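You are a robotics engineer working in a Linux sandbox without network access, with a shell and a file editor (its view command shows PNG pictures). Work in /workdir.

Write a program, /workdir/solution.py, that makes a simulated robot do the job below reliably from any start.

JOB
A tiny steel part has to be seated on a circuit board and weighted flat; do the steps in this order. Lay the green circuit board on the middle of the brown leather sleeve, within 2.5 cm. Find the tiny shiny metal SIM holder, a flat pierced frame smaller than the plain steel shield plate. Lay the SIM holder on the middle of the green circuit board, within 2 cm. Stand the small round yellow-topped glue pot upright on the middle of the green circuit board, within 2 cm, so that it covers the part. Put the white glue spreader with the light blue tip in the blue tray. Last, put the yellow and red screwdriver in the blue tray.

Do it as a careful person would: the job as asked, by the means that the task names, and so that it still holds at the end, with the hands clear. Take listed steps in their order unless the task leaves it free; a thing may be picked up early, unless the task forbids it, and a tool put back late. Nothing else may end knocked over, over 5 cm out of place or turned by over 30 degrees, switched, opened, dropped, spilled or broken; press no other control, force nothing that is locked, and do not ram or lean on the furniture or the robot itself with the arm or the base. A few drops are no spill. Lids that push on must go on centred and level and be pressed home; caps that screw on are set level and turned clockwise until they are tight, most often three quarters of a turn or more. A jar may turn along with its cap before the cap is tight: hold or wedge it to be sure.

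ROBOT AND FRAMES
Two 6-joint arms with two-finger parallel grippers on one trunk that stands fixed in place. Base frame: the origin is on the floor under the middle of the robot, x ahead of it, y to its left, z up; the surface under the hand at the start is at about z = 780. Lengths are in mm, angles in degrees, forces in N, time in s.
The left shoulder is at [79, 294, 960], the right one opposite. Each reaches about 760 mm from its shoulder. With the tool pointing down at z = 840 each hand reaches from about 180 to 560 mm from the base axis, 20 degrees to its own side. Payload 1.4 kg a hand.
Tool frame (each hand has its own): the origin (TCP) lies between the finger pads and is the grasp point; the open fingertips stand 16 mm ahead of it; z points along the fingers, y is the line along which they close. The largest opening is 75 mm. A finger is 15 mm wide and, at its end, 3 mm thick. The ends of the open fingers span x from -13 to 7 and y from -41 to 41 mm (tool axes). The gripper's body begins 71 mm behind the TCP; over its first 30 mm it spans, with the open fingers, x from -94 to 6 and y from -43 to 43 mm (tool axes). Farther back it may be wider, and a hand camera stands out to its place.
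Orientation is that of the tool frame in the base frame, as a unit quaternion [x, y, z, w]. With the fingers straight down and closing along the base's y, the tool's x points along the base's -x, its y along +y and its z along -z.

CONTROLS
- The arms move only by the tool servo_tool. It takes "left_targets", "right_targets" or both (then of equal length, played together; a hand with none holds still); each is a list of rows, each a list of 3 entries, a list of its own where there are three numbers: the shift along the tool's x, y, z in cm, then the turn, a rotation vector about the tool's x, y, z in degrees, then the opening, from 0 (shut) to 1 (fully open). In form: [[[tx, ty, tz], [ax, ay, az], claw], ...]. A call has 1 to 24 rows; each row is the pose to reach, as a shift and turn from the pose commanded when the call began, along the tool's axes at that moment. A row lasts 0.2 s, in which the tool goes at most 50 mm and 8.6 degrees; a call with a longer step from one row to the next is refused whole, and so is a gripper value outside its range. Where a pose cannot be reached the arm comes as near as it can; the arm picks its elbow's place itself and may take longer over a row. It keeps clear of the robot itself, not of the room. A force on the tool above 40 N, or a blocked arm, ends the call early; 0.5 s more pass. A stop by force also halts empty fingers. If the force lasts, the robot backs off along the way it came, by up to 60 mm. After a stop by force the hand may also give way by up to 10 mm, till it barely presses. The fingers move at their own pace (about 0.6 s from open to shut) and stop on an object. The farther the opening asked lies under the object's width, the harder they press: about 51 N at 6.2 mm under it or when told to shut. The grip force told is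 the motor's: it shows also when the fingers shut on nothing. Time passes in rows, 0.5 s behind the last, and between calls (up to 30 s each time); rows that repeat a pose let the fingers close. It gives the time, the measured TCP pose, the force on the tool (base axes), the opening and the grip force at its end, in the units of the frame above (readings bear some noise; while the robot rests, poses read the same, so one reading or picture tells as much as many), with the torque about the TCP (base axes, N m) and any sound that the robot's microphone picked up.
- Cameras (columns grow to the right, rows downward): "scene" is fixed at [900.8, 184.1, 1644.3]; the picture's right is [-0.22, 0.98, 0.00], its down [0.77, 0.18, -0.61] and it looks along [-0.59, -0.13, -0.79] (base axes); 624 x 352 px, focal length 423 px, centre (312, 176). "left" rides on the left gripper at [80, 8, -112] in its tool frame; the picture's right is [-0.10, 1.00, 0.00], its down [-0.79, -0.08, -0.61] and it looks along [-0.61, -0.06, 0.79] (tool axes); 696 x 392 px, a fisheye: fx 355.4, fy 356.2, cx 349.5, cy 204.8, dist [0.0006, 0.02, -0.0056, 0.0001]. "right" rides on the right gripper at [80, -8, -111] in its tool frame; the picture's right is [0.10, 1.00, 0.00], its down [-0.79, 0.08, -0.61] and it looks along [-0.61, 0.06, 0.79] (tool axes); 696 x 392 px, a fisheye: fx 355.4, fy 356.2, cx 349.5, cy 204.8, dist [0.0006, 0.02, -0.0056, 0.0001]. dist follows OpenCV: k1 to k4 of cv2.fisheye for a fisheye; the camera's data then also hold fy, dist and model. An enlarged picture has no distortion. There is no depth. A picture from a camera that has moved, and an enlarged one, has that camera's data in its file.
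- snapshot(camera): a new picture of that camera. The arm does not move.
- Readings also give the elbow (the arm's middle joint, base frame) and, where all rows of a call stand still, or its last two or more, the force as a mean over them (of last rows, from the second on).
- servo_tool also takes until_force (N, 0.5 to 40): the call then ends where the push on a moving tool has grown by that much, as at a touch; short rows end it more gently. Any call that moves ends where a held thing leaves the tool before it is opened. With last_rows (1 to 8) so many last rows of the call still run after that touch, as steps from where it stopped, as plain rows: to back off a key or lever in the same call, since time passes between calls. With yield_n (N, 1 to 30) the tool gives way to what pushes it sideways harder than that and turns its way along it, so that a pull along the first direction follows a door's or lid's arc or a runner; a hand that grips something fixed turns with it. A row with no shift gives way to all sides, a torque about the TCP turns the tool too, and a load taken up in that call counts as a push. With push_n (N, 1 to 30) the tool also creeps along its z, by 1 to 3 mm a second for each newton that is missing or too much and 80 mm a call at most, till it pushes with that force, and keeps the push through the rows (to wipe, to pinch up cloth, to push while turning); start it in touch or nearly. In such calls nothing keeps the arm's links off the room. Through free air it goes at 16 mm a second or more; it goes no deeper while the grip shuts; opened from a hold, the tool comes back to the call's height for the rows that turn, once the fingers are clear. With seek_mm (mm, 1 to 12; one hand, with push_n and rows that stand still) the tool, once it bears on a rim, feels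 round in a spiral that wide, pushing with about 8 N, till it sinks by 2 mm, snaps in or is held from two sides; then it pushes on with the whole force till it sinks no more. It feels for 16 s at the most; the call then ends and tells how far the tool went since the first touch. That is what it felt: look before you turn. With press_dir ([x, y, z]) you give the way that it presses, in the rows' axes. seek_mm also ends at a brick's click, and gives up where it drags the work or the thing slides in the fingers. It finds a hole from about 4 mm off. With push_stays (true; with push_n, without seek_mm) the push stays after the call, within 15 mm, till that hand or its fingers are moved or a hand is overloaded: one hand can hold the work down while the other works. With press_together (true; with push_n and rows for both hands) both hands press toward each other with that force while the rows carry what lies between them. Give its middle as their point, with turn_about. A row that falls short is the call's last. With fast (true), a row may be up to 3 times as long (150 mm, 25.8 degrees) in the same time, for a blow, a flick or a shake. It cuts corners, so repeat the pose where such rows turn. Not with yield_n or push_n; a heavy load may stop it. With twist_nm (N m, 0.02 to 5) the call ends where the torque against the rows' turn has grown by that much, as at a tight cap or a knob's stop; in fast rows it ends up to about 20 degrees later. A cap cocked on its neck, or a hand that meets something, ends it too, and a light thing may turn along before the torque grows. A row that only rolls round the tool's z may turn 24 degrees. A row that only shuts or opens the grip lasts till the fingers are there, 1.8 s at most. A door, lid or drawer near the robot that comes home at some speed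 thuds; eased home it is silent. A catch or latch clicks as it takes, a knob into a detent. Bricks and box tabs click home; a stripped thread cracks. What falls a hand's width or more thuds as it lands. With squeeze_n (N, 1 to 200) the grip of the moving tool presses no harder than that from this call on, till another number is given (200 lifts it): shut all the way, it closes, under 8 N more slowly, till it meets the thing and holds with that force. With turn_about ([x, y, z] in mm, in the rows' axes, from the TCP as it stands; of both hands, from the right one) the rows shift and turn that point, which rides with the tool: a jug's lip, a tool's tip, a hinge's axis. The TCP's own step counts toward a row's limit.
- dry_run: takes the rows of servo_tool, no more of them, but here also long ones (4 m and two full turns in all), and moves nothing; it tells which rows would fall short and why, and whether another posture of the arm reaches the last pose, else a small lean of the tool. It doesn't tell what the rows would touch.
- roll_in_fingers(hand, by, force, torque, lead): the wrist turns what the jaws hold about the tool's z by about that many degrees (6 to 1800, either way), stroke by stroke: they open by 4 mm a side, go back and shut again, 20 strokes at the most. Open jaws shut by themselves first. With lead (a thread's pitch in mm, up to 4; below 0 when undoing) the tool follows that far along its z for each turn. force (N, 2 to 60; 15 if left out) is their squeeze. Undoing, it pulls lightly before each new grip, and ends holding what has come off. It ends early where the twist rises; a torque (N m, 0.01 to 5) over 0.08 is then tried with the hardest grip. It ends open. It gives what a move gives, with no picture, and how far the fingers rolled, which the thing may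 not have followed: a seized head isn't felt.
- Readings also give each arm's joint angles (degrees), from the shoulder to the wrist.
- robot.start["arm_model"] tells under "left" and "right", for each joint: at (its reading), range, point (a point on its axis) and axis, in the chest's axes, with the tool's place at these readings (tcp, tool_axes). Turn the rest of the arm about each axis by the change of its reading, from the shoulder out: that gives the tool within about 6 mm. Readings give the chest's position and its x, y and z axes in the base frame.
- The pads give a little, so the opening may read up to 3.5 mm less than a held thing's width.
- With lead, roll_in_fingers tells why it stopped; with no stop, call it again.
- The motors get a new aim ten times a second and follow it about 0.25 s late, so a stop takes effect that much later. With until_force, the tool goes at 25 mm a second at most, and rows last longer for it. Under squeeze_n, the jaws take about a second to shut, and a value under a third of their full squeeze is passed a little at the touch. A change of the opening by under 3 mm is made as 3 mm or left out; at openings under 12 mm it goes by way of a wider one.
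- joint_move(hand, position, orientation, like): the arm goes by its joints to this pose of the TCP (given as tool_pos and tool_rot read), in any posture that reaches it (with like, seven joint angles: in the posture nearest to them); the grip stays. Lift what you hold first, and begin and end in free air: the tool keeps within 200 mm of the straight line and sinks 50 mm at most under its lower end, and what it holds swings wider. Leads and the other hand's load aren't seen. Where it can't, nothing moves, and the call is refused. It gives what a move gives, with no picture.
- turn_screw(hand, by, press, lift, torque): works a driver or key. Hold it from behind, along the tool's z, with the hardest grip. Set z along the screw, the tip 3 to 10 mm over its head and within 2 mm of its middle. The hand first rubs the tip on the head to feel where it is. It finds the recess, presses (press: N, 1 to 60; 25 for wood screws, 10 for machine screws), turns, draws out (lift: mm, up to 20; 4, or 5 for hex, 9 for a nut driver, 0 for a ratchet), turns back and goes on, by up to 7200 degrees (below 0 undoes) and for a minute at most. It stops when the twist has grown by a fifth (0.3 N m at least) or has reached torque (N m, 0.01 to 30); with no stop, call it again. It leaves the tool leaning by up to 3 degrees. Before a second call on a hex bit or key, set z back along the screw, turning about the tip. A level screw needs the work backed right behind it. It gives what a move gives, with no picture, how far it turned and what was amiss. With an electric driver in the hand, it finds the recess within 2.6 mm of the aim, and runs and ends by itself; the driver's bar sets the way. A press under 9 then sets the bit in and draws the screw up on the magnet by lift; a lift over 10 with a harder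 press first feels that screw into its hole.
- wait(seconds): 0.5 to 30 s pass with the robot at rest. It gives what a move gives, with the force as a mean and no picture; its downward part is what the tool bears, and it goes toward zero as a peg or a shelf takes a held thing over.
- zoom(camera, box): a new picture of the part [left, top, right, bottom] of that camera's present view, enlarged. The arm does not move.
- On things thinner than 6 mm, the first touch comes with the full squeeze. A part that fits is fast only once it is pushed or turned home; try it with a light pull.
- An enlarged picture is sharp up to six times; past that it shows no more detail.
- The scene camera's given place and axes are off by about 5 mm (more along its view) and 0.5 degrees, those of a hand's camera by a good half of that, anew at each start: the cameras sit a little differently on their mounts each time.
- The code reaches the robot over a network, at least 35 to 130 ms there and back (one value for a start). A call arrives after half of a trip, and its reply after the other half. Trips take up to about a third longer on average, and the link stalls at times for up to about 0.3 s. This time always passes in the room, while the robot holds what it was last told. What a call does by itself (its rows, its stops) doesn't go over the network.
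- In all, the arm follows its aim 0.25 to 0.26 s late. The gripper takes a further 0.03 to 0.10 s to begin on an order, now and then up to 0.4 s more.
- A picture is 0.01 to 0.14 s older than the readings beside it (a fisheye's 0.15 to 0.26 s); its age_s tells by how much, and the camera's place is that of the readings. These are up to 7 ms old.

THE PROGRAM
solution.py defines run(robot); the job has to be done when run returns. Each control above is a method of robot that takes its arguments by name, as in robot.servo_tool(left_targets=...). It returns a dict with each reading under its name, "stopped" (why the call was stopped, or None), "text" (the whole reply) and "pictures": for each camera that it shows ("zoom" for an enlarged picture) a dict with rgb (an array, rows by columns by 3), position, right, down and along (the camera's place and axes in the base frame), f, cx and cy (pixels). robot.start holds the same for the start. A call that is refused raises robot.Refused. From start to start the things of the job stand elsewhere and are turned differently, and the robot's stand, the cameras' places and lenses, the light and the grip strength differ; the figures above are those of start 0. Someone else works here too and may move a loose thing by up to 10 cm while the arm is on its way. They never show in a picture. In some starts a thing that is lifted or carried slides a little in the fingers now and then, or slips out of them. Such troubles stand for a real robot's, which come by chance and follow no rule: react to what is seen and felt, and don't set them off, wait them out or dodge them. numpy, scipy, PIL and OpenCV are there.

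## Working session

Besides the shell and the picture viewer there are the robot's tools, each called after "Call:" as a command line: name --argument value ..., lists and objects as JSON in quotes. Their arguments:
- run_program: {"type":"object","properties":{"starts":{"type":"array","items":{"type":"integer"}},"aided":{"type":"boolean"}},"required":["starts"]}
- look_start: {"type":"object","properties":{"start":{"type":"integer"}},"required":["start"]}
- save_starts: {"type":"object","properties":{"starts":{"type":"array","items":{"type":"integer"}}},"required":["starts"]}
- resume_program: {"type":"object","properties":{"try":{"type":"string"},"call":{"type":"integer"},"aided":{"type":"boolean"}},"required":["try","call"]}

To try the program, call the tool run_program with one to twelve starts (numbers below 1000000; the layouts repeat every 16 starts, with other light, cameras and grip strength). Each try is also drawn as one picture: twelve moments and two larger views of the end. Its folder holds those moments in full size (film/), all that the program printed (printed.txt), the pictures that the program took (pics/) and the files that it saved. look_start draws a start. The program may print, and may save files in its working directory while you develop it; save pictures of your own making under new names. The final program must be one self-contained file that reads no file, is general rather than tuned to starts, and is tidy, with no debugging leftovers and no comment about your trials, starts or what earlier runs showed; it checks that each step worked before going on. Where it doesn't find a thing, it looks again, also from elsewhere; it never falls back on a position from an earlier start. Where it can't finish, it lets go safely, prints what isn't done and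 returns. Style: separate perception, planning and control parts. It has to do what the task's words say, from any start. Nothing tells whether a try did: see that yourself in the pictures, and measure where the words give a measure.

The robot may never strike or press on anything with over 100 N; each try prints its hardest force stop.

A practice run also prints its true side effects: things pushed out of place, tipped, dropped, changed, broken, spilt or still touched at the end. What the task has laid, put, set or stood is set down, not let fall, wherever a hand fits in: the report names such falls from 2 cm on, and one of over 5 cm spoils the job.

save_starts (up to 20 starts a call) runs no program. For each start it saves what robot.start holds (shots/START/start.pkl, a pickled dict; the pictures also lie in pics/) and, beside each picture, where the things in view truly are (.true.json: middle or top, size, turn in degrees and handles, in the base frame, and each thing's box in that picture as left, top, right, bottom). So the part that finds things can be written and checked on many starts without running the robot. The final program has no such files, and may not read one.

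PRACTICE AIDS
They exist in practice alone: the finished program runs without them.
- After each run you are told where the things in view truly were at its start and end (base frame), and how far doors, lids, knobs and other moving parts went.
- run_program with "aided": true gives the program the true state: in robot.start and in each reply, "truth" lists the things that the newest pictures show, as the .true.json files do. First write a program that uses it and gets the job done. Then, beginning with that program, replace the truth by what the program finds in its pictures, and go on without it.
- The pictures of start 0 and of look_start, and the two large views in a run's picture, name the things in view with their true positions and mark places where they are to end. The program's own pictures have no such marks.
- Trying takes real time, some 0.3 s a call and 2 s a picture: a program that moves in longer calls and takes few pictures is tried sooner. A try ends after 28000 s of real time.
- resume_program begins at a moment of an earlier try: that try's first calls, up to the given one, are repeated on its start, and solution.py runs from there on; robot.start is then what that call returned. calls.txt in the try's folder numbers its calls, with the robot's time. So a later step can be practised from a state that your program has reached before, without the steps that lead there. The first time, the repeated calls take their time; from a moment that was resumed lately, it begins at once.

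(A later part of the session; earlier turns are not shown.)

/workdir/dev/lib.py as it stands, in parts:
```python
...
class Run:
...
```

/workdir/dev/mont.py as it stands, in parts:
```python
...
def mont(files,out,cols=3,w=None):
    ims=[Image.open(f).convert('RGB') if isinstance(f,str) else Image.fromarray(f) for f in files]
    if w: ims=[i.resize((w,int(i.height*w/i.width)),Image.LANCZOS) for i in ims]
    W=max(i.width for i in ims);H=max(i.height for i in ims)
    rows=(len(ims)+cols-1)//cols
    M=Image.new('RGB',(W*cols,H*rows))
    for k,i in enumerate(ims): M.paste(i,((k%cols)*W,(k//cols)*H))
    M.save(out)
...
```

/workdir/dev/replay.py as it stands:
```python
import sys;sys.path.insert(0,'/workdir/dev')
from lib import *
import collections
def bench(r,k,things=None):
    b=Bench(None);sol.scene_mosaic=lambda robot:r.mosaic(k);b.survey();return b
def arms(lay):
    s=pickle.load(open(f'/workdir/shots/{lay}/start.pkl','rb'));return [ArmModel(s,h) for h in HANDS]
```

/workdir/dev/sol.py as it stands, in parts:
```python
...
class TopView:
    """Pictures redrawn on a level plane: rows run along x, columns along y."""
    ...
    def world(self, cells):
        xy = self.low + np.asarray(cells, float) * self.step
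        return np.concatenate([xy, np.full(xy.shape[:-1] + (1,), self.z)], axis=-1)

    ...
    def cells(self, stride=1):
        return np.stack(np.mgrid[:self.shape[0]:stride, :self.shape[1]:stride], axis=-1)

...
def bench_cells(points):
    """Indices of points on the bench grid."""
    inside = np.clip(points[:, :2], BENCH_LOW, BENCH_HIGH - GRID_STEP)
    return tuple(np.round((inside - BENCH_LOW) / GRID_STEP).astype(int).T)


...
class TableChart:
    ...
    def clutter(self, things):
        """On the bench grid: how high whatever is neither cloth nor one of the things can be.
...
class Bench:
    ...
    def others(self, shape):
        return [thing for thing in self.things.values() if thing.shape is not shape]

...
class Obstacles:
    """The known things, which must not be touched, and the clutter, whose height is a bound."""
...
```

View /tmp/a.png

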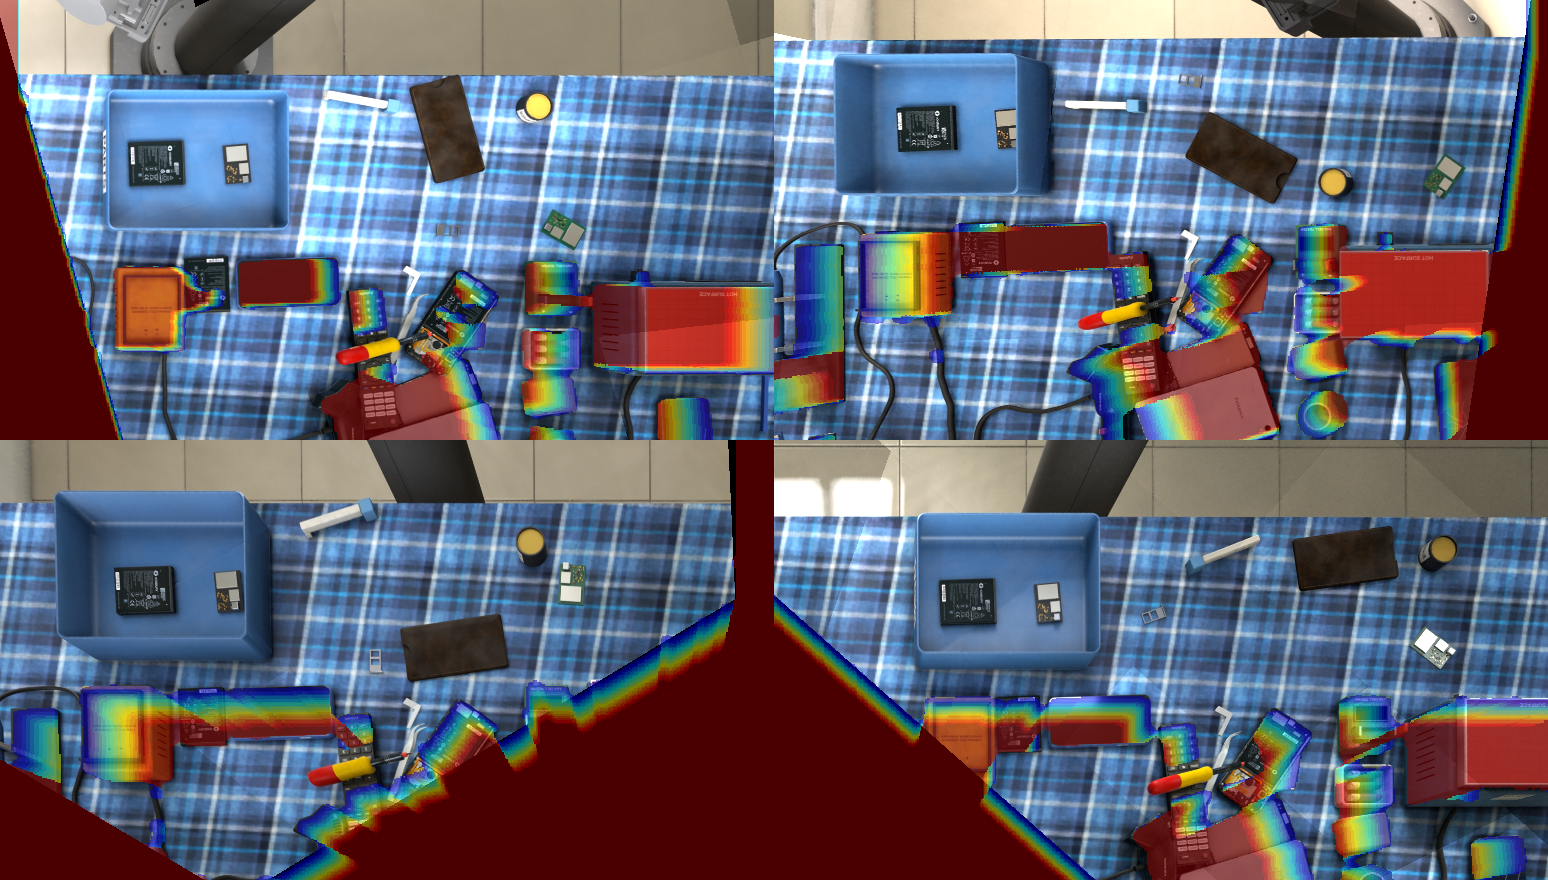

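Call:
run_program --starts '[13,33,36,40,42,34,38,43]' --aided true

```text
start 13: the program ran to its end; ended at 454 s after 454 calls; force stops 0; side effects: none; picture: runs/016_start13/film.png
truly, at the start (base frame, mm): green circuit board middle [518.0, 293.0, 781.0], turned -120.0 degrees; brown leather phone sleeve middle [367.0, 117.0, 782.0], turned -165.0 degrees; sim holder middle [520.0, 118.0, 781.0], turned -6.0 degrees; screen glue pot middle [336.0, 243.0, 786.0], turned 65.0 degrees; glue spreader middle [327.0, -15.0, 786.0], turned 80.0 degrees; parts tray top [420.0, -270.0, 783.0], turned 0.0 degrees; yellow and red screwdriver middle [688.0, 7.0, 808.0], turned -75.0 degrees; black circuit board middle [420.0, -200.0, 785.0], turned 5.0 degrees; parts tray middle [420.0, -270.0, 800.0], turned 0.0 degrees; spare phone battery middle [420.0, -320.0, 786.0], turned 2.0 degrees; mobile phone middle [597.0, -126.0, 784.0], turned 2.0 degrees; white corner bracket middle [595.0, 64.0, 781.0], turned -90.0 degrees; heating plate dial middle [586.0, 373.0, 811.0], turned to 0.0 degrees (shut 0.0, open 270.0); spare phone battery middle [600.0, -244.0, 782.0], turned -88.0 degrees
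truly, at the end (base frame, mm): green circuit board middle [367.0, 117.0, 786.0], turned -167.0 degrees; brown leather phone sleeve middle [367.0, 117.0, 782.0], turned -165.0 degrees; screen glue pot middle [367.0, 116.0, 796.0], turned -58.0 degrees; glue spreader middle [362.0, -274.0, 790.0], turned 90.0 degrees; parts tray top [418.0, -270.0, 783.0], turned 0.0 degrees; yellow and red screwdriver middle [493.0, -307.0, 794.0], turned 93.0 degrees; spare phone battery middle [419.0, -320.0, 786.0], turned 2.0 degrees; parts tray middle [418.0, -270.0, 800.0], turned 0.0 degrees; black circuit board middle [418.0, -200.0, 785.0], turned 5.0 degrees; charger start key middle [573.0, -363.0, 797.0], slid to -0.0 (shut 0.0, open 2.0)
truly, parts that move: heating plate dial turns from 0 (shut) to 270 (open) degrees: 0 at the start, 0 to 0 on the way, 0 at the end; charger start key slides from 0 (shut) to 2 (open) mm: -0 at the start, -0 to -0 on the way, -0 at the end; cell tester slider slides from 0 (shut) to 4 (open) mm: -0 at the start, -0 to -0 on the way, -0 at the end; tweezers upper leg turns from 0 (shut) to 3 (open) degrees: -0 at the start, -0 to -0 on the way, -0 at the end; remote list key slides from 0 (shut) to 1 (open) mm: -0 at the start, -0 to -0 on the way, -0 at the end; remote number zero key slides from 0 (shut) to 1 (open) mm: -0 at the start, -0 to -0 on the way, -0 at the end; remote number seven key slides from 0 (shut) to 1 (open) mm: -0 at the start, -0 to -0 on the way, -0 at the end; remote number eight key slides from 0 (shut) to 1 (open) mm: -0 at the start, -0 to -0 on the way, -0 at the end
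setback: the circuit board has been moved
done: lay the circuit board on the sleeve
done: lay the SIM holder on the circuit board
done: stand the glue pot on the SIM holder
done: put the glue spreader in the tray
done: put the screwdriver in the tray

start 33: the program ran to its end; ended at 469 s after 474 calls; force stops 0; side effects: none; picture: runs/016_start33/film.png
truly, at the start (base frame, mm): green circuit board middle [466.0, 322.0, 781.0], turned 158.0 degrees; brown leather phone sleeve middle [386.0, 213.0, 782.0], turned 18.0 degrees; sim holder middle [367.0, 87.0, 781.0], turned -174.0 degrees; screen glue pot middle [441.0, 401.0, 786.0], turned -42.0 degrees; glue spreader middle [320.0, -48.0, 786.0], turned 60.0 degrees; parts tray top [420.0, -270.0, 783.0], turned 0.0 degrees; yellow and red screwdriver middle [688.0, 7.0, 808.0], turned -75.0 degrees; black circuit board middle [420.0, -200.0, 785.0], turned 5.0 degrees; parts tray middle [420.0, -270.0, 800.0], turned 0.0 degrees; heating plate dial middle [586.0, 373.0, 811.0], turned to 0.0 degrees (shut 0.0, open 270.0); cell tester middle [605.0, 265.0, 794.0], turned -90.0 degrees; cell tester slider middle [623.0, 293.0, 807.0], slid to -0.0 (shut 0.0, open 4.0); spare phone battery middle [420.0, -320.0, 786.0], turned 2.0 degrees; white corner bracket middle [595.0, 63.0, 781.0], turned -90.0 degrees; mobile phone middle [597.0, -126.0, 784.0], turned 2.0 degrees; phone battery middle [646.0, 126.0, 786.0], turned -125.0 degrees
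truly, at the end (base frame, mm): green circuit board middle [386.0, 213.0, 786.0], turned -163.0 degrees; brown leather phone sleeve middle [386.0, 213.0, 782.0], turned 18.0 degrees; screen glue pot middle [384.0, 212.0, 796.0], turned -23.0 degrees; glue spreader middle [366.0, -267.0, 790.0], turned 89.0 degrees; parts tray top [418.0, -270.0, 783.0], turned 0.0 degrees; yellow and red screwdriver middle [485.0, -306.0, 794.0], turned 95.0 degrees; spare phone battery middle [418.0, -320.0, 786.0], turned 2.0 degrees; parts tray middle [418.0, -270.0, 800.0], turned 0.0 degrees; black circuit board middle [418.0, -200.0, 785.0], turned 5.0 degrees; charger start key middle [573.0, -363.0, 797.0], slid to -0.0 (shut 0.0, open 2.0)
truly, parts that move: heating plate dial turns from 0 (shut) to 270 (open) degrees: 0 at the start, 0 to 0 on the way, 0 at the end; cell tester slider slides from 0 (shut) to 4 (open) mm: -0 at the start, -0 to -0 on the way, -0 at the end; charger start key slides from 0 (shut) to 2 (open) mm: -0 at the start, -0 to -0 on the way, -0 at the end; remote list key slides from 0 (shut) to 1 (open) mm: -0 at the start, -0 to -0 on the way, -0 at the end; remote number zero key slides from 0 (shut) to 1 (open) mm: -0 at the start, -0 to -0 on the way, -0 at the end; remote number seven key slides from 0 (shut) to 1 (open) mm: -0 at the start, -0 to -0 on the way, -0 at the end; remote last key slides from 0 (shut) to 1 (open) mm: -0 at the start, -0 to -0 on the way, -0 at the end; remote number eight key slides from 0 (shut) to 1 (open) mm: -0 at the start, -0 to -0 on the way, -0 at the end
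setback: the circuit board is not where it was
done: lay the circuit board on the sleeve
done: lay the SIM holder on the circuit board
done: stand the glue pot on the SIM holder
done: put the glue spreader in the tray
done: put the screwdriver in the tray

start 36: the program ran to its end; ended at 498 s after 461 calls; force stops 0; side effects: none; picture: runs/016_start36/film.png
truly, at the start (base frame, mm): green circuit board middle [495.0, 324.0, 781.0], turned -123.0 degrees; brown leather phone sleeve middle [458.0, 184.0, 782.0], turned 30.0 degrees; sim holder middle [462.0, 80.0, 781.0], turned -100.0 degrees; screen glue pot middle [315.0, 190.0, 786.0], turned -131.0 degrees; glue spreader middle [341.0, -41.0, 786.0], turned 170.0 degrees; parts tray top [420.0, -220.0, 783.0], turned 0.0 degrees; yellow and red screwdriver middle [688.0, 57.0, 808.0], turned -75.0 degrees; black circuit board middle [420.0, -150.0, 785.0], turned 5.0 degrees; parts tray middle [420.0, -220.0, 800.0], turned 0.0 degrees; spare phone battery middle [420.0, -270.0, 786.0], turned 2.0 degrees; mobile phone middle [597.0, -76.0, 784.0], turned 2.0 degrees; heating plate dial middle [586.0, 423.0, 811.0], turned to 0.0 degrees (shut 0.0, open 270.0); spare phone battery middle [600.0, -194.0, 782.0], turned -88.0 degrees; white corner bracket middle [595.0, 113.0, 781.0], turned -90.0 degrees; charger start key middle [573.0, -313.0, 797.0], slid to -0.0 (shut 0.0, open 2.0)
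truly, at the end (base frame, mm): green circuit board middle [461.0, 184.0, 786.0], turned -149.0 degrees; brown leather phone sleeve middle [458.0, 184.0, 782.0], turned 30.0 degrees; screen glue pot middle [460.0, 183.0, 796.0], turned -97.0 degrees; glue spreader middle [478.0, -259.0, 790.0], turned -90.0 degrees; parts tray top [420.0, -220.0, 783.0], turned 0.0 degrees; yellow and red screwdriver middle [351.0, -212.0, 794.0], turned -90.0 degrees; spare phone battery middle [420.0, -270.0, 786.0], turned 2.0 degrees; parts tray middle [420.0, -220.0, 800.0], turned 0.0 degrees; black circuit board middle [420.0, -150.0, 785.0], turned 5.0 degrees; charger start key middle [573.0, -313.0, 797.0], slid to -0.0 (shut 0.0, open 2.0); cell tester middle [605.0, 315.0, 794.0], turned -90.0 degrees; cell tester slider middle [623.0, 343.0, 807.0], slid to -0.0 (shut 0.0, open 4.0)
truly, parts that move: heating plate dial turns from 0 (shut) to 270 (open) degrees: 0 at the start, 0 to 0 on the way, 0 at the end; charger start key slides from 0 (shut) to 2 (open) mm: -0 at the start, -0 to -0 on the way, -0 at the end; cell tester slider slides from 0 (shut) to 4 (open) mm: -0 at the start, -0 to -0 on the way, -0 at the end; tweezers upper leg turns from 0 (shut) to 3 (open) degrees: -0 at the start, -0 to -0 on the way, -0 at the end; remote list key slides from 0 (shut) to 1 (open) mm: -0 at the start, -0 to -0 on the way, -0 at the end; remote number seven key slides from 0 (shut) to 1 (open) mm: -0 at the start, -0 to -0 on the way, -0 at the end; remote number zero key slides from 0 (shut) to 1 (open) mm: -0 at the start, -0 to -0 on the way, -0 at the end; remote number four key slides from 0 (shut) to 1 (open) mm: -0 at the start, -0 to -0 on the way, -0 at the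 end
done: lay the circuit board on the sleeve
done: lay the SIM holder on the circuit board
done: stand the glue pot on the SIM holder
done: put the glue spreader in the tray
done: put the screwdriver in the tray

start 40: the program ran to its end; ended at 447 s after 464 calls; force stops 0; side effects: none; picture: runs/016_start40/film.png
truly, at the start (base frame, mm): green circuit board middle [498.0, 355.0, 781.0], turned 104.0 degrees; brown leather phone sleeve middle [363.0, 122.0, 782.0], turned 0.0 degrees; sim holder middle [449.0, -27.0, 781.0], turned -56.0 degrees; screen glue pot middle [314.0, 228.0, 786.0], turned 70.0 degrees; glue spreader middle [443.0, 19.0, 786.0], turned -3.0 degrees; parts tray top [420.0, -270.0, 783.0], turned 0.0 degrees; yellow and red screwdriver middle [688.0, 7.0, 808.0], turned -75.0 degrees; black circuit board middle [420.0, -200.0, 785.0], turned 5.0 degrees; parts tray middle [420.0, -270.0, 800.0], turned 0.0 degrees; spare phone battery middle [420.0, -320.0, 786.0], turned 2.0 degrees; mobile phone middle [597.0, -126.0, 784.0], turned 2.0 degrees; white corner bracket middle [595.0, 63.0, 781.0], turned -90.0 degrees; heating plate dial middle [586.0, 373.0, 811.0], turned to 0.0 degrees (shut 0.0, open 270.0); spare phone battery middle [600.0, -244.0, 782.0], turned -88.0 degrees
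truly, at the end (base frame, mm): green circuit board middle [362.0, 123.0, 786.0], turned 0.0 degrees; brown leather phone sleeve middle [363.0, 122.0, 782.0], turned 0.0 degrees; screen glue pot middle [361.0, 124.0, 796.0], turned -66.0 degrees; glue spreader middle [477.0, -271.0, 790.0], turned 91.0 degrees; parts tray top [420.0, -270.0, 783.0], turned 0.0 degrees; yellow and red screwdriver middle [346.0, -252.0, 794.0], turned -89.0 degrees; spare phone battery middle [420.0, -320.0, 786.0], turned 2.0 degrees; parts tray middle [420.0, -270.0, 800.0], turned 0.0 degrees; black circuit board middle [420.0, -200.0, 785.0], turned 5.0 degrees; charger start key middle [573.0, -363.0, 797.0], slid to -0.0 (shut 0.0, open 2.0); heating plate dial middle [586.0, 373.0, 811.0], turned to 0.0 degrees (shut 0.0, open 270.0)
truly, parts that move: heating plate dial turns from 0 (shut) to 270 (open) degrees: 0 at the start, 0 to 0 on the way, 0 at the end; charger start key slides from 0 (shut) to 2 (open) mm: -0 at the start, -0 to -0 on the way, -0 at the end; cell tester slider slides from 0 (shut) to 4 (open) mm: -0 at the start, -0 to -0 on the way, -0 at the end; tweezers upper leg turns from 0 (shut) to 3 (open) degrees: -0 at the start, -0 to -0 on the way, -0 at the end; remote back key slides from 0 (shut) to 1 (open) mm: -0 at the start, -0 to -0 on the way, -0 at the end; remote exit key slides from 0 (shut) to 1 (open) mm: -0 at the start, -0 to -0 on the way, -0 at the end; remote number zero key slides from 0 (shut) to 1 (open) mm: -0 at the start, -0 to -0 on the way, -0 at the end; remote last key slides from 0 (shut) to 1 (open) mm: -0 at the start, -0 to -0 on the way, -0 at the end
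done: lay the circuit board on the sleeve
done: lay the SIM holder on the circuit board
done: stand the glue pot on the SIM holder
done: put the glue spreader in the tray
done: put the screwdriver in the tray

start 42: the program ran to its end; ended at 456 s after 457 calls; force stops 0; side effects: none; picture: runs/016_start42/film.png
truly, at the start (base frame, mm): green circuit board middle [459.0, 314.0, 781.0], turned -34.0 degrees; brown leather phone sleeve middle [389.0, 86.0, 782.0], turned -173.0 degrees; sim holder middle [365.0, -84.0, 781.0], turned 123.0 degrees; screen glue pot middle [358.0, 213.0, 786.0], turned 166.0 degrees; glue spreader middle [403.0, -35.0, 786.0], turned -4.0 degrees; parts tray top [370.0, -320.0, 783.0], turned 0.0 degrees; yellow and red screwdriver middle [638.0, -43.0, 808.0], turned -75.0 degrees; black circuit board middle [370.0, -250.0, 785.0], turned 5.0 degrees; parts tray middle [370.0, -320.0, 800.0], turned 0.0 degrees; spare phone battery middle [370.0, -370.0, 786.0], turned 2.0 degrees; mobile phone middle [547.0, -176.0, 784.0], turned 2.0 degrees; white corner bracket middle [545.0, 14.0, 781.0], turned -90.0 degrees; cell tester middle [555.0, 215.0, 794.0], turned -90.0 degrees; cell tester slider middle [573.0, 244.0, 807.0], slid to -0.0 (shut 0.0, open 4.0); heating plate dial middle [536.0, 323.0, 811.0], turned to 0.0 degrees (shut 0.0, open 270.0); phone battery middle [595.0, 76.0, 786.0], turned -125.0 degrees
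truly, at the end (base frame, mm): green circuit board middle [388.0, 85.0, 786.0], turned 7.0 degrees; brown leather phone sleeve middle [389.0, 86.0, 782.0], turned -173.0 degrees; screen glue pot middle [385.0, 84.0, 796.0], turned 173.0 degrees; glue spreader middle [311.0, -320.0, 790.0], turned 88.0 degrees; parts tray top [368.0, -320.0, 783.0], turned 0.0 degrees; yellow and red screwdriver middle [430.0, -355.0, 794.0], turned 86.0 degrees; spare phone battery middle [368.0, -370.0, 786.0], turned 2.0 degrees; parts tray middle [368.0, -320.0, 800.0], turned 0.0 degrees; black circuit board middle [368.0, -250.0, 785.0], turned 5.0 degrees; charger start key middle [523.0, -413.0, 797.0], slid to -0.0 (shut 0.0, open 2.0); heating plate dial middle [536.0, 323.0, 811.0], turned to 0.0 degrees (shut 0.0, open 270.0); spare phone battery middle [550.0, -294.0, 782.0], turned -88.0 degrees; battery charger middle [585.0, -385.0, 799.0], turned -90.0 degrees; heating plate middle [610.0, 385.0, 815.0], turned -90.0 degrees; cell tester middle [555.0, 215.0, 794.0], turned -90.0 degrees; ultrasonic bath start key middle [570.0, 652.0, 815.0], slid to -0.0 (shut 0.0, open 2.0)
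truly, parts that move: cell tester slider slides from 0 (shut) to 4 (open) mm: -0 at the start, -0 to -0 on the way, -0 at the end; heating plate dial turns from 0 (shut) to 270 (open) degrees: 0 at the start, 0 to 0 on the way, 0 at the end; charger start key slides from 0 (shut) to 2 (open) mm: -0 at the start, -0 to -0 on the way, -0 at the end; tweezers upper leg turns from 0 (shut) to 3 (open) degrees: -0 at the start, -0 to -0 on the way, -0 at the end; remote list key slides from 0 (shut) to 1 (open) mm: -0 at the start, -0 to -0 on the way, -0 at the end; remote number seven key slides from 0 (shut) to 1 (open) mm: -0 at the start, -0 to -0 on the way, -0 at the end; remote number zero key slides from 0 (shut) to 1 (open) mm: -0 at the start, -0 to -0 on the way, -0 at the end; remote last key slides from 0 (shut) to 1 (open) mm: -0 at the start, -0 to -0 on the way, -0 at the end
setback: the circuit board is not where it was
done: lay the circuit board on the sleeve
done: lay the SIM holder on the circuit board
done: stand the glue pot on the SIM holder
done: put the glue spreader in the tray
done: put the screwdriver in the tray

start 34: the program ran to its end; ended at 424 s after 444 calls; force stops 0; side effects: none; picture: runs/016_start34/film.png
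truly, at the start (base frame, mm): green circuit board middle [358.0, 336.0, 781.0], turned 102.0 degrees; brown leather phone sleeve middle [457.0, 106.0, 782.0], turned 92.0 degrees; sim holder middle [384.0, 22.0, 781.0], turned -68.0 degrees; screen glue pot middle [476.0, 294.0, 786.0], turned -123.0 degrees; glue spreader middle [399.0, -53.0, 786.0], turned -32.0 degrees; parts tray top [420.0, -270.0, 783.0], turned 0.0 degrees; yellow and red screwdriver middle [688.0, 7.0, 808.0], turned -75.0 degrees; black circuit board middle [420.0, -200.0, 785.0], turned 5.0 degrees; parts tray middle [420.0, -270.0, 800.0], turned 0.0 degrees; spare phone battery middle [420.0, -320.0, 786.0], turned 2.0 degrees; white corner bracket middle [595.0, 63.0, 781.0], turned -90.0 degrees; cell tester middle [605.0, 265.0, 794.0], turned -90.0 degrees; mobile phone middle [597.0, -126.0, 784.0], turned 2.0 degrees; cell tester slider middle [623.0, 293.0, 807.0], slid to -0.0 (shut 0.0, open 4.0); remote number zero key middle [625.0, -14.0, 797.0], slid to -0.0 (shut 0.0, open 1.0); heating plate dial middle [586.0, 373.0, 811.0], turned to 0.0 degrees (shut 0.0, open 270.0)
truly, at the end (base frame, mm): green circuit board middle [458.0, 106.0, 786.0], turned 91.0 degrees; brown leather phone sleeve middle [457.0, 106.0, 782.0], turned 92.0 degrees; screen glue pot middle [460.0, 110.0, 796.0], turned 148.0 degrees; glue spreader middle [365.0, -222.0, 790.0], turned 91.0 degrees; parts tray top [418.0, -269.0, 783.0], turned 0.0 degrees; yellow and red screwdriver middle [488.0, -231.0, 794.0], turned -94.0 degrees; spare phone battery middle [418.0, -320.0, 786.0], turned 2.0 degrees; parts tray middle [418.0, -269.0, 800.0], turned 0.0 degrees; black circuit board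 middle [418.0, -200.0, 785.0], turned 5.0 degrees; charger start key middle [573.0, -363.0, 797.0], slid to -0.0 (shut 0.0, open 2.0)
truly, parts that move: cell tester slider slides from 0 (shut) to 4 (open) mm: -0 at the start, -0 to -0 on the way, -0 at the end; remote number zero key slides from 0 (shut) to 1 (open) mm: -0 at the start, -0 to -0 on the way, -0 at the end; heating plate dial turns from 0 (shut) to 270 (open) degrees: 0 at the start, 0 to 0 on the way, 0 at the end; remote list key slides from 0 (shut) to 1 (open) mm: -0 at the start, -0 to -0 on the way, -0 at the end; remote number eight key slides from 0 (shut) to 1 (open) mm: -0 at the start, -0 to -0 on the way, -0 at the end; charger start key slides from 0 (shut) to 2 (open) mm: -0 at the start, -0 to -0 on the way, -0 at the end; remote number seven key slides from 0 (shut) to 1 (open) mm: -0 at the start, -0 to -0 on the way, -0 at the end; remote number four key slides from 0 (shut) to 1 (open) mm: -0 at the start, -0 to -0 on the way, -0 at the end
done: lay the circuit board on the sleeve
done: lay the SIM holder on the circuit board
done: stand the glue pot on the SIM holder
done: put the glue spreader in the tray
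done: put the screwdriver in the tray

start 38: the program ran to its end; ended at 481 s after 421 calls; force stops 0; side effects: none; picture: runs/016_start38/film.png
truly, at the start (base frame, mm): green circuit board middle [502.0, 447.0, 781.0], turned -134.0 degrees; brown leather phone sleeve middle [479.0, 148.0, 782.0], turned -86.0 degrees; sim holder middle [406.0, 20.0, 781.0], turned 96.0 degrees; screen glue pot middle [361.0, 242.0, 786.0], turned 139.0 degrees; glue spreader middle [479.0, -1.0, 786.0], turned -43.0 degrees; parts tray top [420.0, -270.0, 783.0], turned 0.0 degrees; yellow and red screwdriver middle [688.0, 7.0, 808.0], turned -75.0 degrees; black circuit board middle [420.0, -200.0, 785.0], turned 5.0 degrees; parts tray middle [420.0, -270.0, 800.0], turned 0.0 degrees; spare phone battery middle [420.0, -320.0, 786.0], turned 2.0 degrees; mobile phone middle [597.0, -126.0, 784.0], turned 2.0 degrees; cell tester middle [605.0, 265.0, 794.0], turned -90.0 degrees; white corner bracket middle [595.0, 63.0, 781.0], turned -90.0 degrees; heating plate dial middle [586.0, 373.0, 811.0], turned to 0.0 degrees (shut 0.0, open 270.0); cell tester slider middle [623.0, 293.0, 807.0], slid to -0.0 (shut 0.0, open 4.0); spare phone battery middle [600.0, -244.0, 782.0], turned -88.0 degrees
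truly, at the end (base frame, mm): green circuit board middle [479.0, 152.0, 786.0], turned 94.0 degrees; brown leather phone sleeve middle [479.0, 148.0, 782.0], turned -86.0 degrees; screen glue pot middle [481.0, 153.0, 796.0], turned 22.0 degrees; glue spreader middle [364.0, -218.0, 790.0], turned -91.0 degrees; parts tray top [423.0, -272.0, 783.0], turned -1.0 degrees; yellow and red screwdriver middle [492.0, -307.0, 794.0], turned 91.0 degrees; spare phone battery middle [421.0, -322.0, 786.0], turned 1.0 degrees; parts tray middle [423.0, -272.0, 800.0], turned -1.0 degrees; black circuit board middle [423.0, -202.0, 785.0], turned 4.0 degrees; heating plate dial middle [586.0, 373.0, 811.0], turned to 0.0 degrees (shut 0.0, open 270.0)
truly, parts that move: heating plate dial turns from 0 (shut) to 270 (open) degrees: 0 at the start, 0 to 0 on the way, 0 at the end; cell tester slider slides from 0 (shut) to 4 (open) mm: -0 at the start, -0 to -0 on the way, -0 at the end; charger start key slides from 0 (shut) to 2 (open) mm: -0 at the start, -0 to -0 on the way, -0 at the end; ultrasonic bath start key slides from 0 (shut) to 2 (open) mm: -0 at the start, -0 to -0 on the way, -0 at the end; tweezers upper leg turns from 0 (shut) to 3 (open) degrees: -0 at the start, -0 to -0 on the way, -0 at the end; remote list key slides from 0 (shut) to 1 (open) mm: -0 at the start, -0 to -0 on the way, -0 at the end; remote number seven key slides from 0 (shut) to 1 (open) mm: -0 at the start, -0 to -0 on the way, -0 at the end; remote number zero key slides from 0 (shut) to 1 (open) mm: -0 at the start, -0 to -0 on the way, -0 at the end
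done: lay the circuit board on the sleeve
done: lay the SIM holder on the circuit board
done: stand the glue pot on the SIM holder
done: put the glue spreader in the tray
done: put the screwdriver in the tray

start 43: the program ran to its end; ended at 471 s after 458 calls; force stops 0; side effects: none; picture: runs/016_start43/film.png
truly, at the start (base frame, mm): green circuit board middle [406.0, 300.0, 781.0], turned 176.0 degrees; brown leather phone sleeve middle [499.0, 127.0, 782.0], turned -82.0 degrees; sim holder middle [518.0, 11.0, 781.0], turned 90.0 degrees; screen glue pot middle [359.0, 243.0, 786.0], turned -2.0 degrees; glue spreader middle [318.0, -37.0, 786.0], turned 108.0 degrees; parts tray top [420.0, -270.0, 783.0], turned 0.0 degrees; yellow and red screwdriver middle [688.0, 7.0, 808.0], turned -75.0 degrees; black circuit board middle [420.0, -200.0, 785.0], turned 5.0 degrees; parts tray middle [420.0, -270.0, 800.0], turned 0.0 degrees; spare phone battery middle [420.0, -320.0, 786.0], turned 2.0 degrees; mobile phone middle [597.0, -126.0, 784.0], turned 2.0 degrees; white corner bracket middle [595.0, 63.0, 781.0], turned -90.0 degrees; spare phone battery middle [600.0, -244.0, 782.0], turned -88.0 degrees; cell tester middle [605.0, 265.0, 794.0], turned -90.0 degrees; remote last key middle [627.0, -30.0, 797.0], slid to -0.0 (shut 0.0, open 1.0); cell tester slider middle [623.0, 293.0, 807.0], slid to -0.0 (shut 0.0, open 4.0)
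truly, at the end (base frame, mm): green circuit board middle [497.0, 124.0, 786.0], turned -113.0 degrees; brown leather phone sleeve middle [499.0, 127.0, 782.0], turned -82.0 degrees; screen glue pot middle [495.0, 123.0, 796.0], turned 20.0 degrees; glue spreader middle [364.0, -264.0, 790.0], turned 90.0 degrees; parts tray top [420.0, -270.0, 783.0], turned 0.0 degrees; yellow and red screwdriver middle [400.0, -323.0, 799.0], turned 94.0 degrees; spare phone battery middle [420.0, -321.0, 786.0], turned 2.0 degrees; parts tray middle [420.0, -270.0, 800.0], turned 0.0 degrees; black circuit board middle [420.0, -200.0, 785.0], turned 5.0 degrees; charger start key middle [573.0, -363.0, 797.0], slid to -0.0 (shut 0.0, open 2.0)
truly, parts that move: remote last key slides from 0 (shut) to 1 (open) mm: -0 at the start, -0 to -0 on the way, -0 at the end; cell tester slider slides from 0 (shut) to 4 (open) mm: -0 at the start, -0 to -0 on the way, -0 at the end; remote number zero key slides from 0 (shut) to 1 (open) mm: -0 at the start, -0 to -0 on the way, -0 at the end; charger start key slides from 0 (shut) to 2 (open) mm: -0 at the start, -0 to -0 on the way, -0 at the end; remote list key slides from 0 (shut) to 1 (open) mm: -0 at the start, -0 to -0 on the way, -0 at the end; heating plate dial turns from 0 (shut) to 270 (open) degrees: 0 at the start, 0 to 0 on the way, 0 at the end; tweezers upper leg turns from 0 (shut) to 3 (open) degrees: -0 at the start, -0 to -0 on the way, -0 at the end; remote number seven key slides from 0 (shut) to 1 (open) mm: -0 at the start, -0 to -0 on the way, -0 at the end
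done: lay the circuit board on the sleeve
done: lay the SIM holder on the circuit board
done: stand the glue pot on the SIM holder
done: put the glue spreader in the tray
done: put the screwdriver in the tray
```

```bash
cd /workdir; for s in 43 13 38; do echo == $s; awk '/done 3/{f=1} f' runs/016_start$s/trace.txt | grep -v "confirm\|settle\|survey" | cut -c1-170; done | cut -d' ' -f1,3- | grep -v "^[0-9]* see r1. \(spread\|screwd\)" 
```

```text
==
282 review ======== done 3
282 plan right cost 48 relay False tilt 0 spin 0 w11 place [ 360.4 -250.4  792. ]
283 travel 1 p[310.3 -26.4 864.4] lag[1.2 0.6 4.4] F[ 0 -1  2] w75.1 f0.1
285 look right True d[-4.5  8.8  2.9] E[-0.2  0.4 -1.6]
286 plan right cost 26 relay False tilt 0 spin 0 w11 place [ 360.4 -250.4  792. ]
291 look right True d[-5.4  9.6  3.2] E[-0.3  0.7 -1.9]
298 lower 6 err[0.5 0.6 3.8] [ 0.  -0.2 -0.1] p[311.1 -24.4 799.8] lag[ 3.5  2.3 12.2] F[1 0 7] w32.9 f0.1
300 look right True d[-4.8  9.2  2.9] E[-0.3  0.8 -1.8]
300 touch 4.0
302 shut 2 p[308.4 -24.1 795.7] lag[ 1.   1.2 11.9] F[-2 -2  6] w9.2 f32.2
309 withdraw 7 p[307.1 -25.  815.6] lag[-2.2 -3.3 -7.6] F[ 0  1 -2] w9.2 f32.9
310 travel 1 p[372.7 -43.7 863.1] lag[-1.   1.4  2.4] F[-4 -2  1] w9.2 f32.2
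312 look right True d[-6.2 11.9 -0.1] E[-0.4  0.2 -2. ]
313 travel 1 p[ 360.4 -250.5  858.2] lag[-0.   1.4 -2.5] F[3 2 0] w9.2 f32.9
316 look right False d[-6.2 11.9 -0.1] E[-0.4  0.2 -2. ]
316 see r16 tray [ 413.5 -259.1  820. ] y1 s0.52 T[ 420 -270  800] y0 t0 d[-3.  -1.1  0. ]
322 look right False d[-6.2 11.9 -0.1] E[-0.4  0.2 -2. ]
330 lower 8 err[ 0.4 -0.7 -0. ] [-0.5 -0.3 -0.2] p[ 361.4 -248.9  798.7] lag[ 2.3 -2.9 12.6] F[-2 -1  9] w9.2 f33.0
338 withdraw 7 p[ 361.2 -250.4  843.2] lag[-3.5 -0.4 -5.5] F[ 1  1 -2] w22.9 f0.0
341 look right False d[-6.2 11.9 -0.1] E[-0.4  0.2 -2. ]
343 travel 1 p[ 216.3 -409.9  979.6] lag[ 2.2 -1.6 -0.3] F[ 3 -2  2] w75.1 f0.1
369 review ======== done 4
370 travel 1 p[561.7  68.6 897.9] lag[ 2.6 -0.8  2.9] F[-12   6  -2] w75.1 f0.0
372 look left True d[-6.9 13.2 -3.6] E[-3.7  1.4  0.4]
372 see r110 screwd [694.2   8.9 800.5] y-74 s0.88 T[688   7 808] y-75 t0 d[15.7 -7.4  0. ]
373 triangulate screwd [683.4  14.5 807.5] y-72 s0.90 T[688   7 808] y-75 t0
373 plan right cost 531 relay False tilt 45 spin 45 w21 place [ 392.8 -306.   793.5]
374 travel 1 p[217.6 432.8 977.2] lag[ 4.4 -0.4  0.8] F[4 1 1] w75.1 f0.0
376 travel 1 p[673.4 -41.2 880.8] lag[ 1.2  0.7 13.1] F[4 2 2] w75.1 f0.1
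378 look right True d[-9.6  8.3 -3.1] E[-2.7 -0.6 -2.7]
378 plan right cost 512 relay False tilt 50 spin 50 w21 place [ 392.8 -306.   793.5]
383 look right True d[-4.7  7.5 -3.1] E[-0.1  0.4 -1.4]
389 look right False d[-4.7  7.5 -3.1] E[-0.1  0.4 -1.4]
391 shut 2 p[690.7 -35.  813.7] lag[-0.6 -1.2  6.6] F[-4 -2  2] w20.4 f42.2
401 withdraw 10 p[690.7 -34.8 835.7] lag[ -3.   -2.1 -17.8] F[ 3  1 -2] w20.4 f42.8
403 travel 2 p[406.5 -34.6 860. ] lag[ 1.3  0.  -4.4] F[ 1  1 -1] w20.0 f39.8
405 look right True d[-4.6 11.  -3.3] E[ 0.1 -0.5 -1.3]
406 travel 1 p[ 392.1 -253.6  861.6] lag[-0.4  2.3 -2.9] F[ 8  2 -1] w20.0 f40.4
408 look right True d[-4.  14.7 -1.9] E[ 0.2  0.1 -1.7]
408 see r16 tray [ 416.5 -259.   820. ] y1 s0.40 T[ 420 -270  800] y0 t0 d[ 0.  -1.1  0. ]
409 travel 1 p[ 392.8 -255.   836.5] lag[0.3 1.  4. ] F[0 0 1] w20.0 f40.4
414 look right False d[-4.  14.7 -1.9] E[ 0.2  0.1 -1.7]
420 lower 6 err[ 2.8 -1.9  3. ] [-0.7 -0.7  0.2] p[ 395.3 -257.9  805.5] lag[ 9.6 -4.4 20.1] F[0 0 9] w20.0 f40.0
428 withdraw 7 p[ 391.2 -255.5  839.7] lag[-3.7 -0.2 -5.3] F[ 0  0 -2] w34.0 f0.1
431 look right False d[-4.  14.7 -1.9] E[ 0.2  0.1 -1.7]
432 travel 1 p[ 219.2 -405.7  978.3] lag[ 2.9 -0.4  0.3] F[ 2 -1  1] w74.7 f0.1
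458 review ======== done 5
==
282 review ======== done 3
282 plan right cost 33 relay False tilt 0 spin 0 w11 place [ 368.8 -277.2  792. ]
283 travel 1 p[333.1 -23.6 864.7] lag[ 0.4 -0.2  4.7] F[-1 -1  1] w75.0 f0.0
285 look right True d[ 11.9 -16.3   0.9] E[-0.7  2.5 -2.2]
286 plan right cost 11 relay False tilt 0 spin 0 w11 place [ 368.8 -277.2  792. ]
291 look right True d[ 13.1 -17.9   0.5] E[-0.6  2.6 -2.2]
300 lower 8 err[-0.2  0.4 -0.1] [ 0.1  0.2 -0.1] p[332.5 -22.4 795.9] lag[ 1.3  2.  12.3] F[ 0 -1  6] w32.8 f0.1
302 look right True d[ 12.4 -17.5   1.1] E[-0.5  2.6 -2.2]
302 touch 0.6
304 shut 2 p[332.  -21.3 796. ] lag[ 1.5  2.4 12.3] F[-1 -2  6] w9.4 f19.6
311 withdraw 7 p[331.9 -21.7 817.5] lag[-2.4 -2.8 -7. ] F[ 1  0 -2] w9.4 f19.6
312 travel 1 p[398.2 -72.6 855.4] lag[-1.9 -0.6 -5.6] F[ 2  3 -2] w9.4 f19.5
314 look right True d[  9.7 -12.8  -0.8] E[-2.4  1.5 -2.2]
315 travel 1 p[ 368.2 -277.2  857.8] lag[-0.6  1.9 -3.2] F[ 0  1 -1] w9.4 f19.7
318 look right True d[ 7.  -8.8 -3. ] E[-3.1  0.3 -2.3]
318 see r16 tray [ 425.5 -277.4  820. ] y1 s0.37 T[ 420 -270  800] y0 t0 d[0.8 0.  0. ]
325 look right False d[ 7.  -8.8 -3. ] E[-3.1  0.3 -2.3]
334 lower 9 err[ 0.3 -0.3 -2.5] [-0.2 -0.1 -0.1] p[ 369.1 -278.3  796.5] lag[ 3.4 -1.4 11.4] F[-3 -1  8] w9.4 f19.5
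341 withdraw 6 p[ 372.2 -277.5  842.1] lag[-1.4 -0.9 -3.9] F[ 1  0 -1] w23.4 f0.1
344 look right False d[ 7.  -8.8 -3. ] E[-3.1  0.3 -2.3]
346 travel 1 p[ 230.6 -431.4  976.1] lag[ 2.1 -2.7 -0.9] F[ 3 -1  2] w75.0 f0.0
367 review ======== done 4
368 travel 1 p[582.6  64.4 897.8] lag[-2.2  2.4  2.8] F[-5  2 -1] w75.0 f0.0
370 look left True d[ 3.4 -7.9  1. ] E[-0.3 -1.1  1.5]
370 see r110 screwd [705.2 -11.2 800.5] y-74 s0.90 T[688   7 808] y-75 t0 d[  9.9 -15.4   0. ]
371 triangulate screwd [693.   -2.9 809.1] y-73 s0.91 T[688   7 808] y-75 t0
371 plan right cost 102 relay False tilt 50 spin 50 w21 place [ 486.9 -309.   793.5]
372 travel 1 p[226.1 411.9 980.6] lag[ 2.5 -0.3 -0.4] F[ 1  1 -1] w75.0 f0.0
374 travel 1 p[680.4 -60.1 877. ] lag[ 2.3 -0.5 10.2] F[-1 -1  1] w75.0 f0.1
377 look right True d[  6.6  -9.6 -11.2] E[ 2.3 -0.4 -2.4]
377 plan right cost 73 relay False tilt 45 spin 45 w21 place [ 486.9 -309.   793.5]
382 look right True d[  7.3 -10.7 -11.1] E[ 2.4 -0.6 -2.5]
387 look right True d[  6.4  -8.5 -11.3] E[ 2.7 -0.5 -2.5]
389 shut 2 p[699.9 -49.9 815.1] lag[1.2 1.3 7.6] F[-7 -4  2] w20.0 f42.1
399 withdraw 10 p[701.3 -49.8 838.7] lag[ -2.   -2.  -15.9] F[ 5  3 -3] w20.0 f41.3
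401 travel 2 p[445.7 -27.6 856.9] lag[-2.5 -2.2 -7.6] F[-2 -1 -1] w20.0 f41.6
404 look right True d[  9.8 -14.7  -3.1] E[-2.7  1.4 -2.4]
405 travel 1 p[ 480.7 -259.1  859.3] lag[-2.9  1.7 -5.2] F[ 4  2 -1] w19.9 f40.8
407 look right True d[ 6.3 -7.8 -3.4] E[-2.5  1.  -2.7]
407 see r16 tray [ 423.3 -278.4  820. ] y-1 s0.39 T[ 418 -270  800] y0 t0 d[ 0.4 -1.5  0. ]
414 look right True d[ 4.3 -7.6 -4.4] E[-0.4 -0.1 -1.3]
423 lower 9 err[ 5.8  0.4 -1.2] [-0.1 -1.4 -0. ] p[ 489.5 -260.4  801.3] lag[ 5.9  0.5 11.8] F[-2  0  6] w19.9 f41.5
430 withdraw 6 p[ 475.5 -260.5  844.4] lag[-2.6 -1.8 -6.8] F[ 0  0 -1] w33.9 f0.1
432 look right True d[ 5.9 -9.8 -3.2] E[-2.4  1.1 -2.4]
433 travel 1 p[ 227.7 -431.9  975.9] lag[ 1.6 -2.2 -0.9] F[ 1 -1  1] w74.8 f0.0
454 review ======== done 5
==
250 review ======== done 3
250 plan right cost 43 relay False tilt 0 spin 0 w11 place [ 355.3 -212.8  792. ]
252 travel 2 p[455.4 -54.9 864.2] lag[-1.6 -0.6  4.2] F[-5 -4  0] w75.1 f0.0
254 look right True d[-6.6 -4.5 -1.2] E[-2.4 -0.6  1.9]
255 plan right cost 26 relay False tilt 0 spin 0 w11 place [ 355.3 -212.8  792. ]
260 look right True d[-7.3 -5.1 -2.9] E[-1.8 -0.7  2.2]
270 lower 7 err[0.5 0.5 0.2] [-0.3 -0.2  0.1] p[456.6 -50.5 796.2] lag[ 2.8  3.  11.3] F[1 2 4] w32.5 f0.1
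272 look right True d[-7.7 -4.5 -2.4] E[-1.9 -0.8  2.1]
272 touch 0.7
274 shut 2 p[457.1 -48.6 796.1] lag[ 4.   4.1 11.4] F[-3 -2  3] w9.0 f34.5
281 withdraw 7 p[455.8 -49.7 813.8] lag[ -2.6  -2.  -10.2] F[ 0  1 -2] w9.0 f34.3
282 travel 1 p[386.5 -52.  856.3] lag[ 0.5  0.8 -4.8] F[ 4  4 -1] w9.0 f34.7
284 look right True d[-7.4 -3.4 -5.4] E[-1.4  0.4  2.3]
285 travel 1 p[ 354.4 -206.8  858. ] lag[-0.9  1.9 -3.1] F[ 4  1 -1] w9.0 f35.1
288 look right False d[-7.4 -3.4 -5.4] E[-1.4  0.4  2.3]
288 see r16 tray [ 414.2 -272.5  820. ] y-2 s0.38 T[ 420 -270  800] y0 t0 d[  3.4 -11.2   0. ]
294 look right False d[-7.4 -3.4 -5.4] E[-1.4  0.4  2.3]
304 lower 10 err[ 0.7  0.1 -4.4] [-0.2 -0.2 -0.1] p[ 356.7 -208.6  794.7] lag[ 2.7 -1.5 12. ] F[2 1 9] w9.0 f34.6
312 withdraw 7 p[ 353.4 -209.1  837.8] lag[-3.4 -1.3 -6.2] F[ 0  0 -2] w23.2 f0.0
315 look right False d[-7.4 -3.4 -5.4] E[-1.4  0.4  2.3]
317 travel 1 p[ 211.4 -421.3  973.4] lag[ 1.9 -1.2 -1.2] F[ 3 -2  0] w75.1 f0.0
338 review ======== done 4
339 travel 1 p[567.1 -72.8 900.2] lag[ 0.4 -1.   5.2] F[3 0 2] w75.1 f0.1
341 look right True d[-8.7  0.2 -8.7] E[-0.3  1.4  1.6]
341 see r110 screwd [688.4  14.6 800.5] y-71 s0.88 T[688   7 808] y-75 t0 d[ 4.3 18.9  0. ]
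342 triangulate screwd [678.6   9.3 807. ] y-74 s0.88 T[688   7 808] y-75 t0
342 plan right cost 108 relay False tilt 45 spin 45 w21 place [ 476.9 -296.3  793.5]
343 travel 1 p[664.9 -43.9 874.1] lag[-0.4  2.7  6.8] F[1 1 1] w75.1 f0.1
345 look right True d[-7.9  1.5 -9.6] E[2.8 0.2 1.3]
345 plan right cost 83 relay False tilt 45 spin 45 w21 place [ 476.9 -296.3  793.5]
351 look right True d[-7.   0.9 -9.7] E[2.6 0.  1.3]
356 look right True d[-6.5  0.5 -9.6] E[ 3.1 -0.1  1.2]
358 shut 2 p[686.8 -40.  814. ] lag[1.4 0.1 7.1] F[0 0 1] w20.0 f40.7
367 withdraw 9 p[688.8 -39.5 837.8] lag[ -3.8  -1.4 -18.5] F[ 0  0 -3] w20.0 f41.1
369 travel 2 p[392.1 -46.3 859.8] lag[-0.4 -1.6 -3.4] F[ 2  1 -1] w20.0 f40.4
371 look right True d[-8.  -3.9 -7.1] E[-1.8  0.3  1.8]
372 travel 1 p[ 473.3 -244.7  859. ] lag[-2.3  0.4 -4.2] F[4 2 0] w20.0 f39.8
375 look right True d[-9.1  6.7 -9.8] E[-1.6 -0.9  1.5]
375 see r16 None tray
375 see r115 None tray
380 look right True d[-10.5   6.8 -11.8] E[-0.4 -0.8  1.5]
390 lower 10 err[ 4.1  0.7 -5. ] [ 0.2 -0.9  0.1] p[ 479.7 -244.4  796.3] lag[ 7.6  2.3 11.6] F[-1 -1  4] w20.0 f40.6
397 withdraw 6 p[ 468.5 -244.   841.2] lag[ 0.3 -1.6 -4.4] F[5 0 0] w33.9 f0.1
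399 look right True d[-9.4  4.8 -9.1] E[-1.7 -0.7  1.8]
400 travel 1 p[ 212.2 -416.2  970.3] lag[ 1.7 -1.  -0.6] F[ 3 -1  1] w75.1 f0.1
421 review ======== done 5
```

View /workdir/runs/016_start43/film.png

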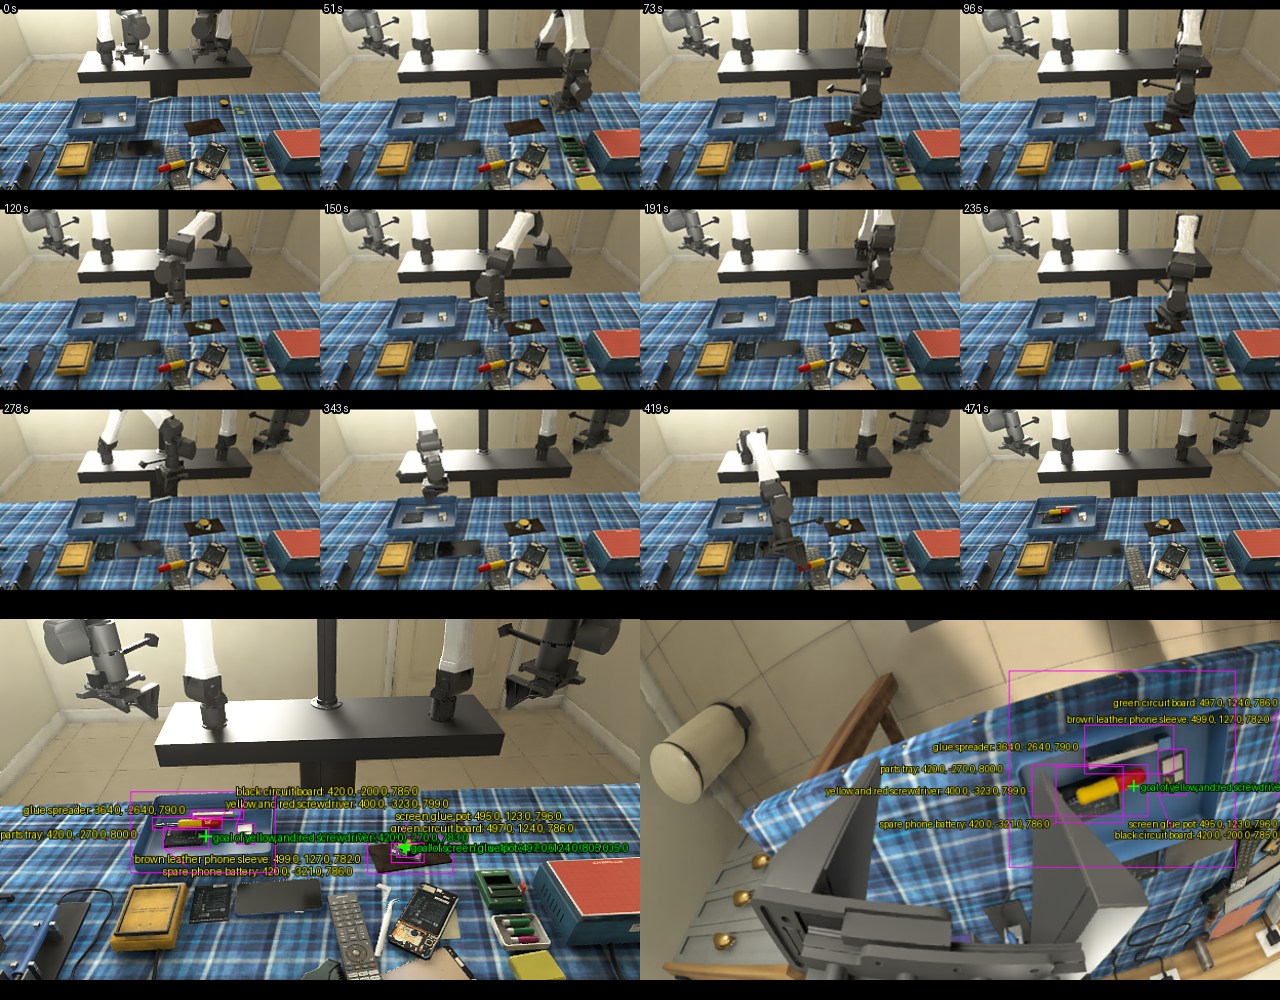

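```bash
cd /workdir; cat > /tmp/t.py <<'E'
import sys;sys.path.insert(0,'/workdir/dev')
from replay import *
ims=[]
for tag,k in (('016_start43',0),('016_start43',-2),('016_start13',-2),('016_start38',-2),('016_start42',-2),('016_start33',-2)):
    r=Run(tag);b=bench(r,k);t=b.things[TRAY]
    top=TopView(b.views,t.centre-160,t.centre+160,.7,786)
    im=np.clip(top.rgb,0,255).astype(np.uint8)
    P=top.world(top.cells());c=bench_cells(P.reshape(-1,3))
    ob=Obstacles(b.others(None),b.clutter,b.contents,b.table)
    kn=(ob.known.grown[...,0][c]>0).reshape(top.shape);cl=(b.clutter[c]>0).reshape(top.shape)
    for m,col in((kn,(255,0,0)),(cl,(255,255,0))): cv2.drawContours(im,cv2.findContours(m.astype(np.uint8),cv2.RETR_LIST,cv2.CHAIN_APPROX_NONE)[0],-1,col,1)
    ims.append(im)
mont(ims,'/tmp/a.png',3,None)
E
python /tmp/t.py
```

```text
(no output)
```

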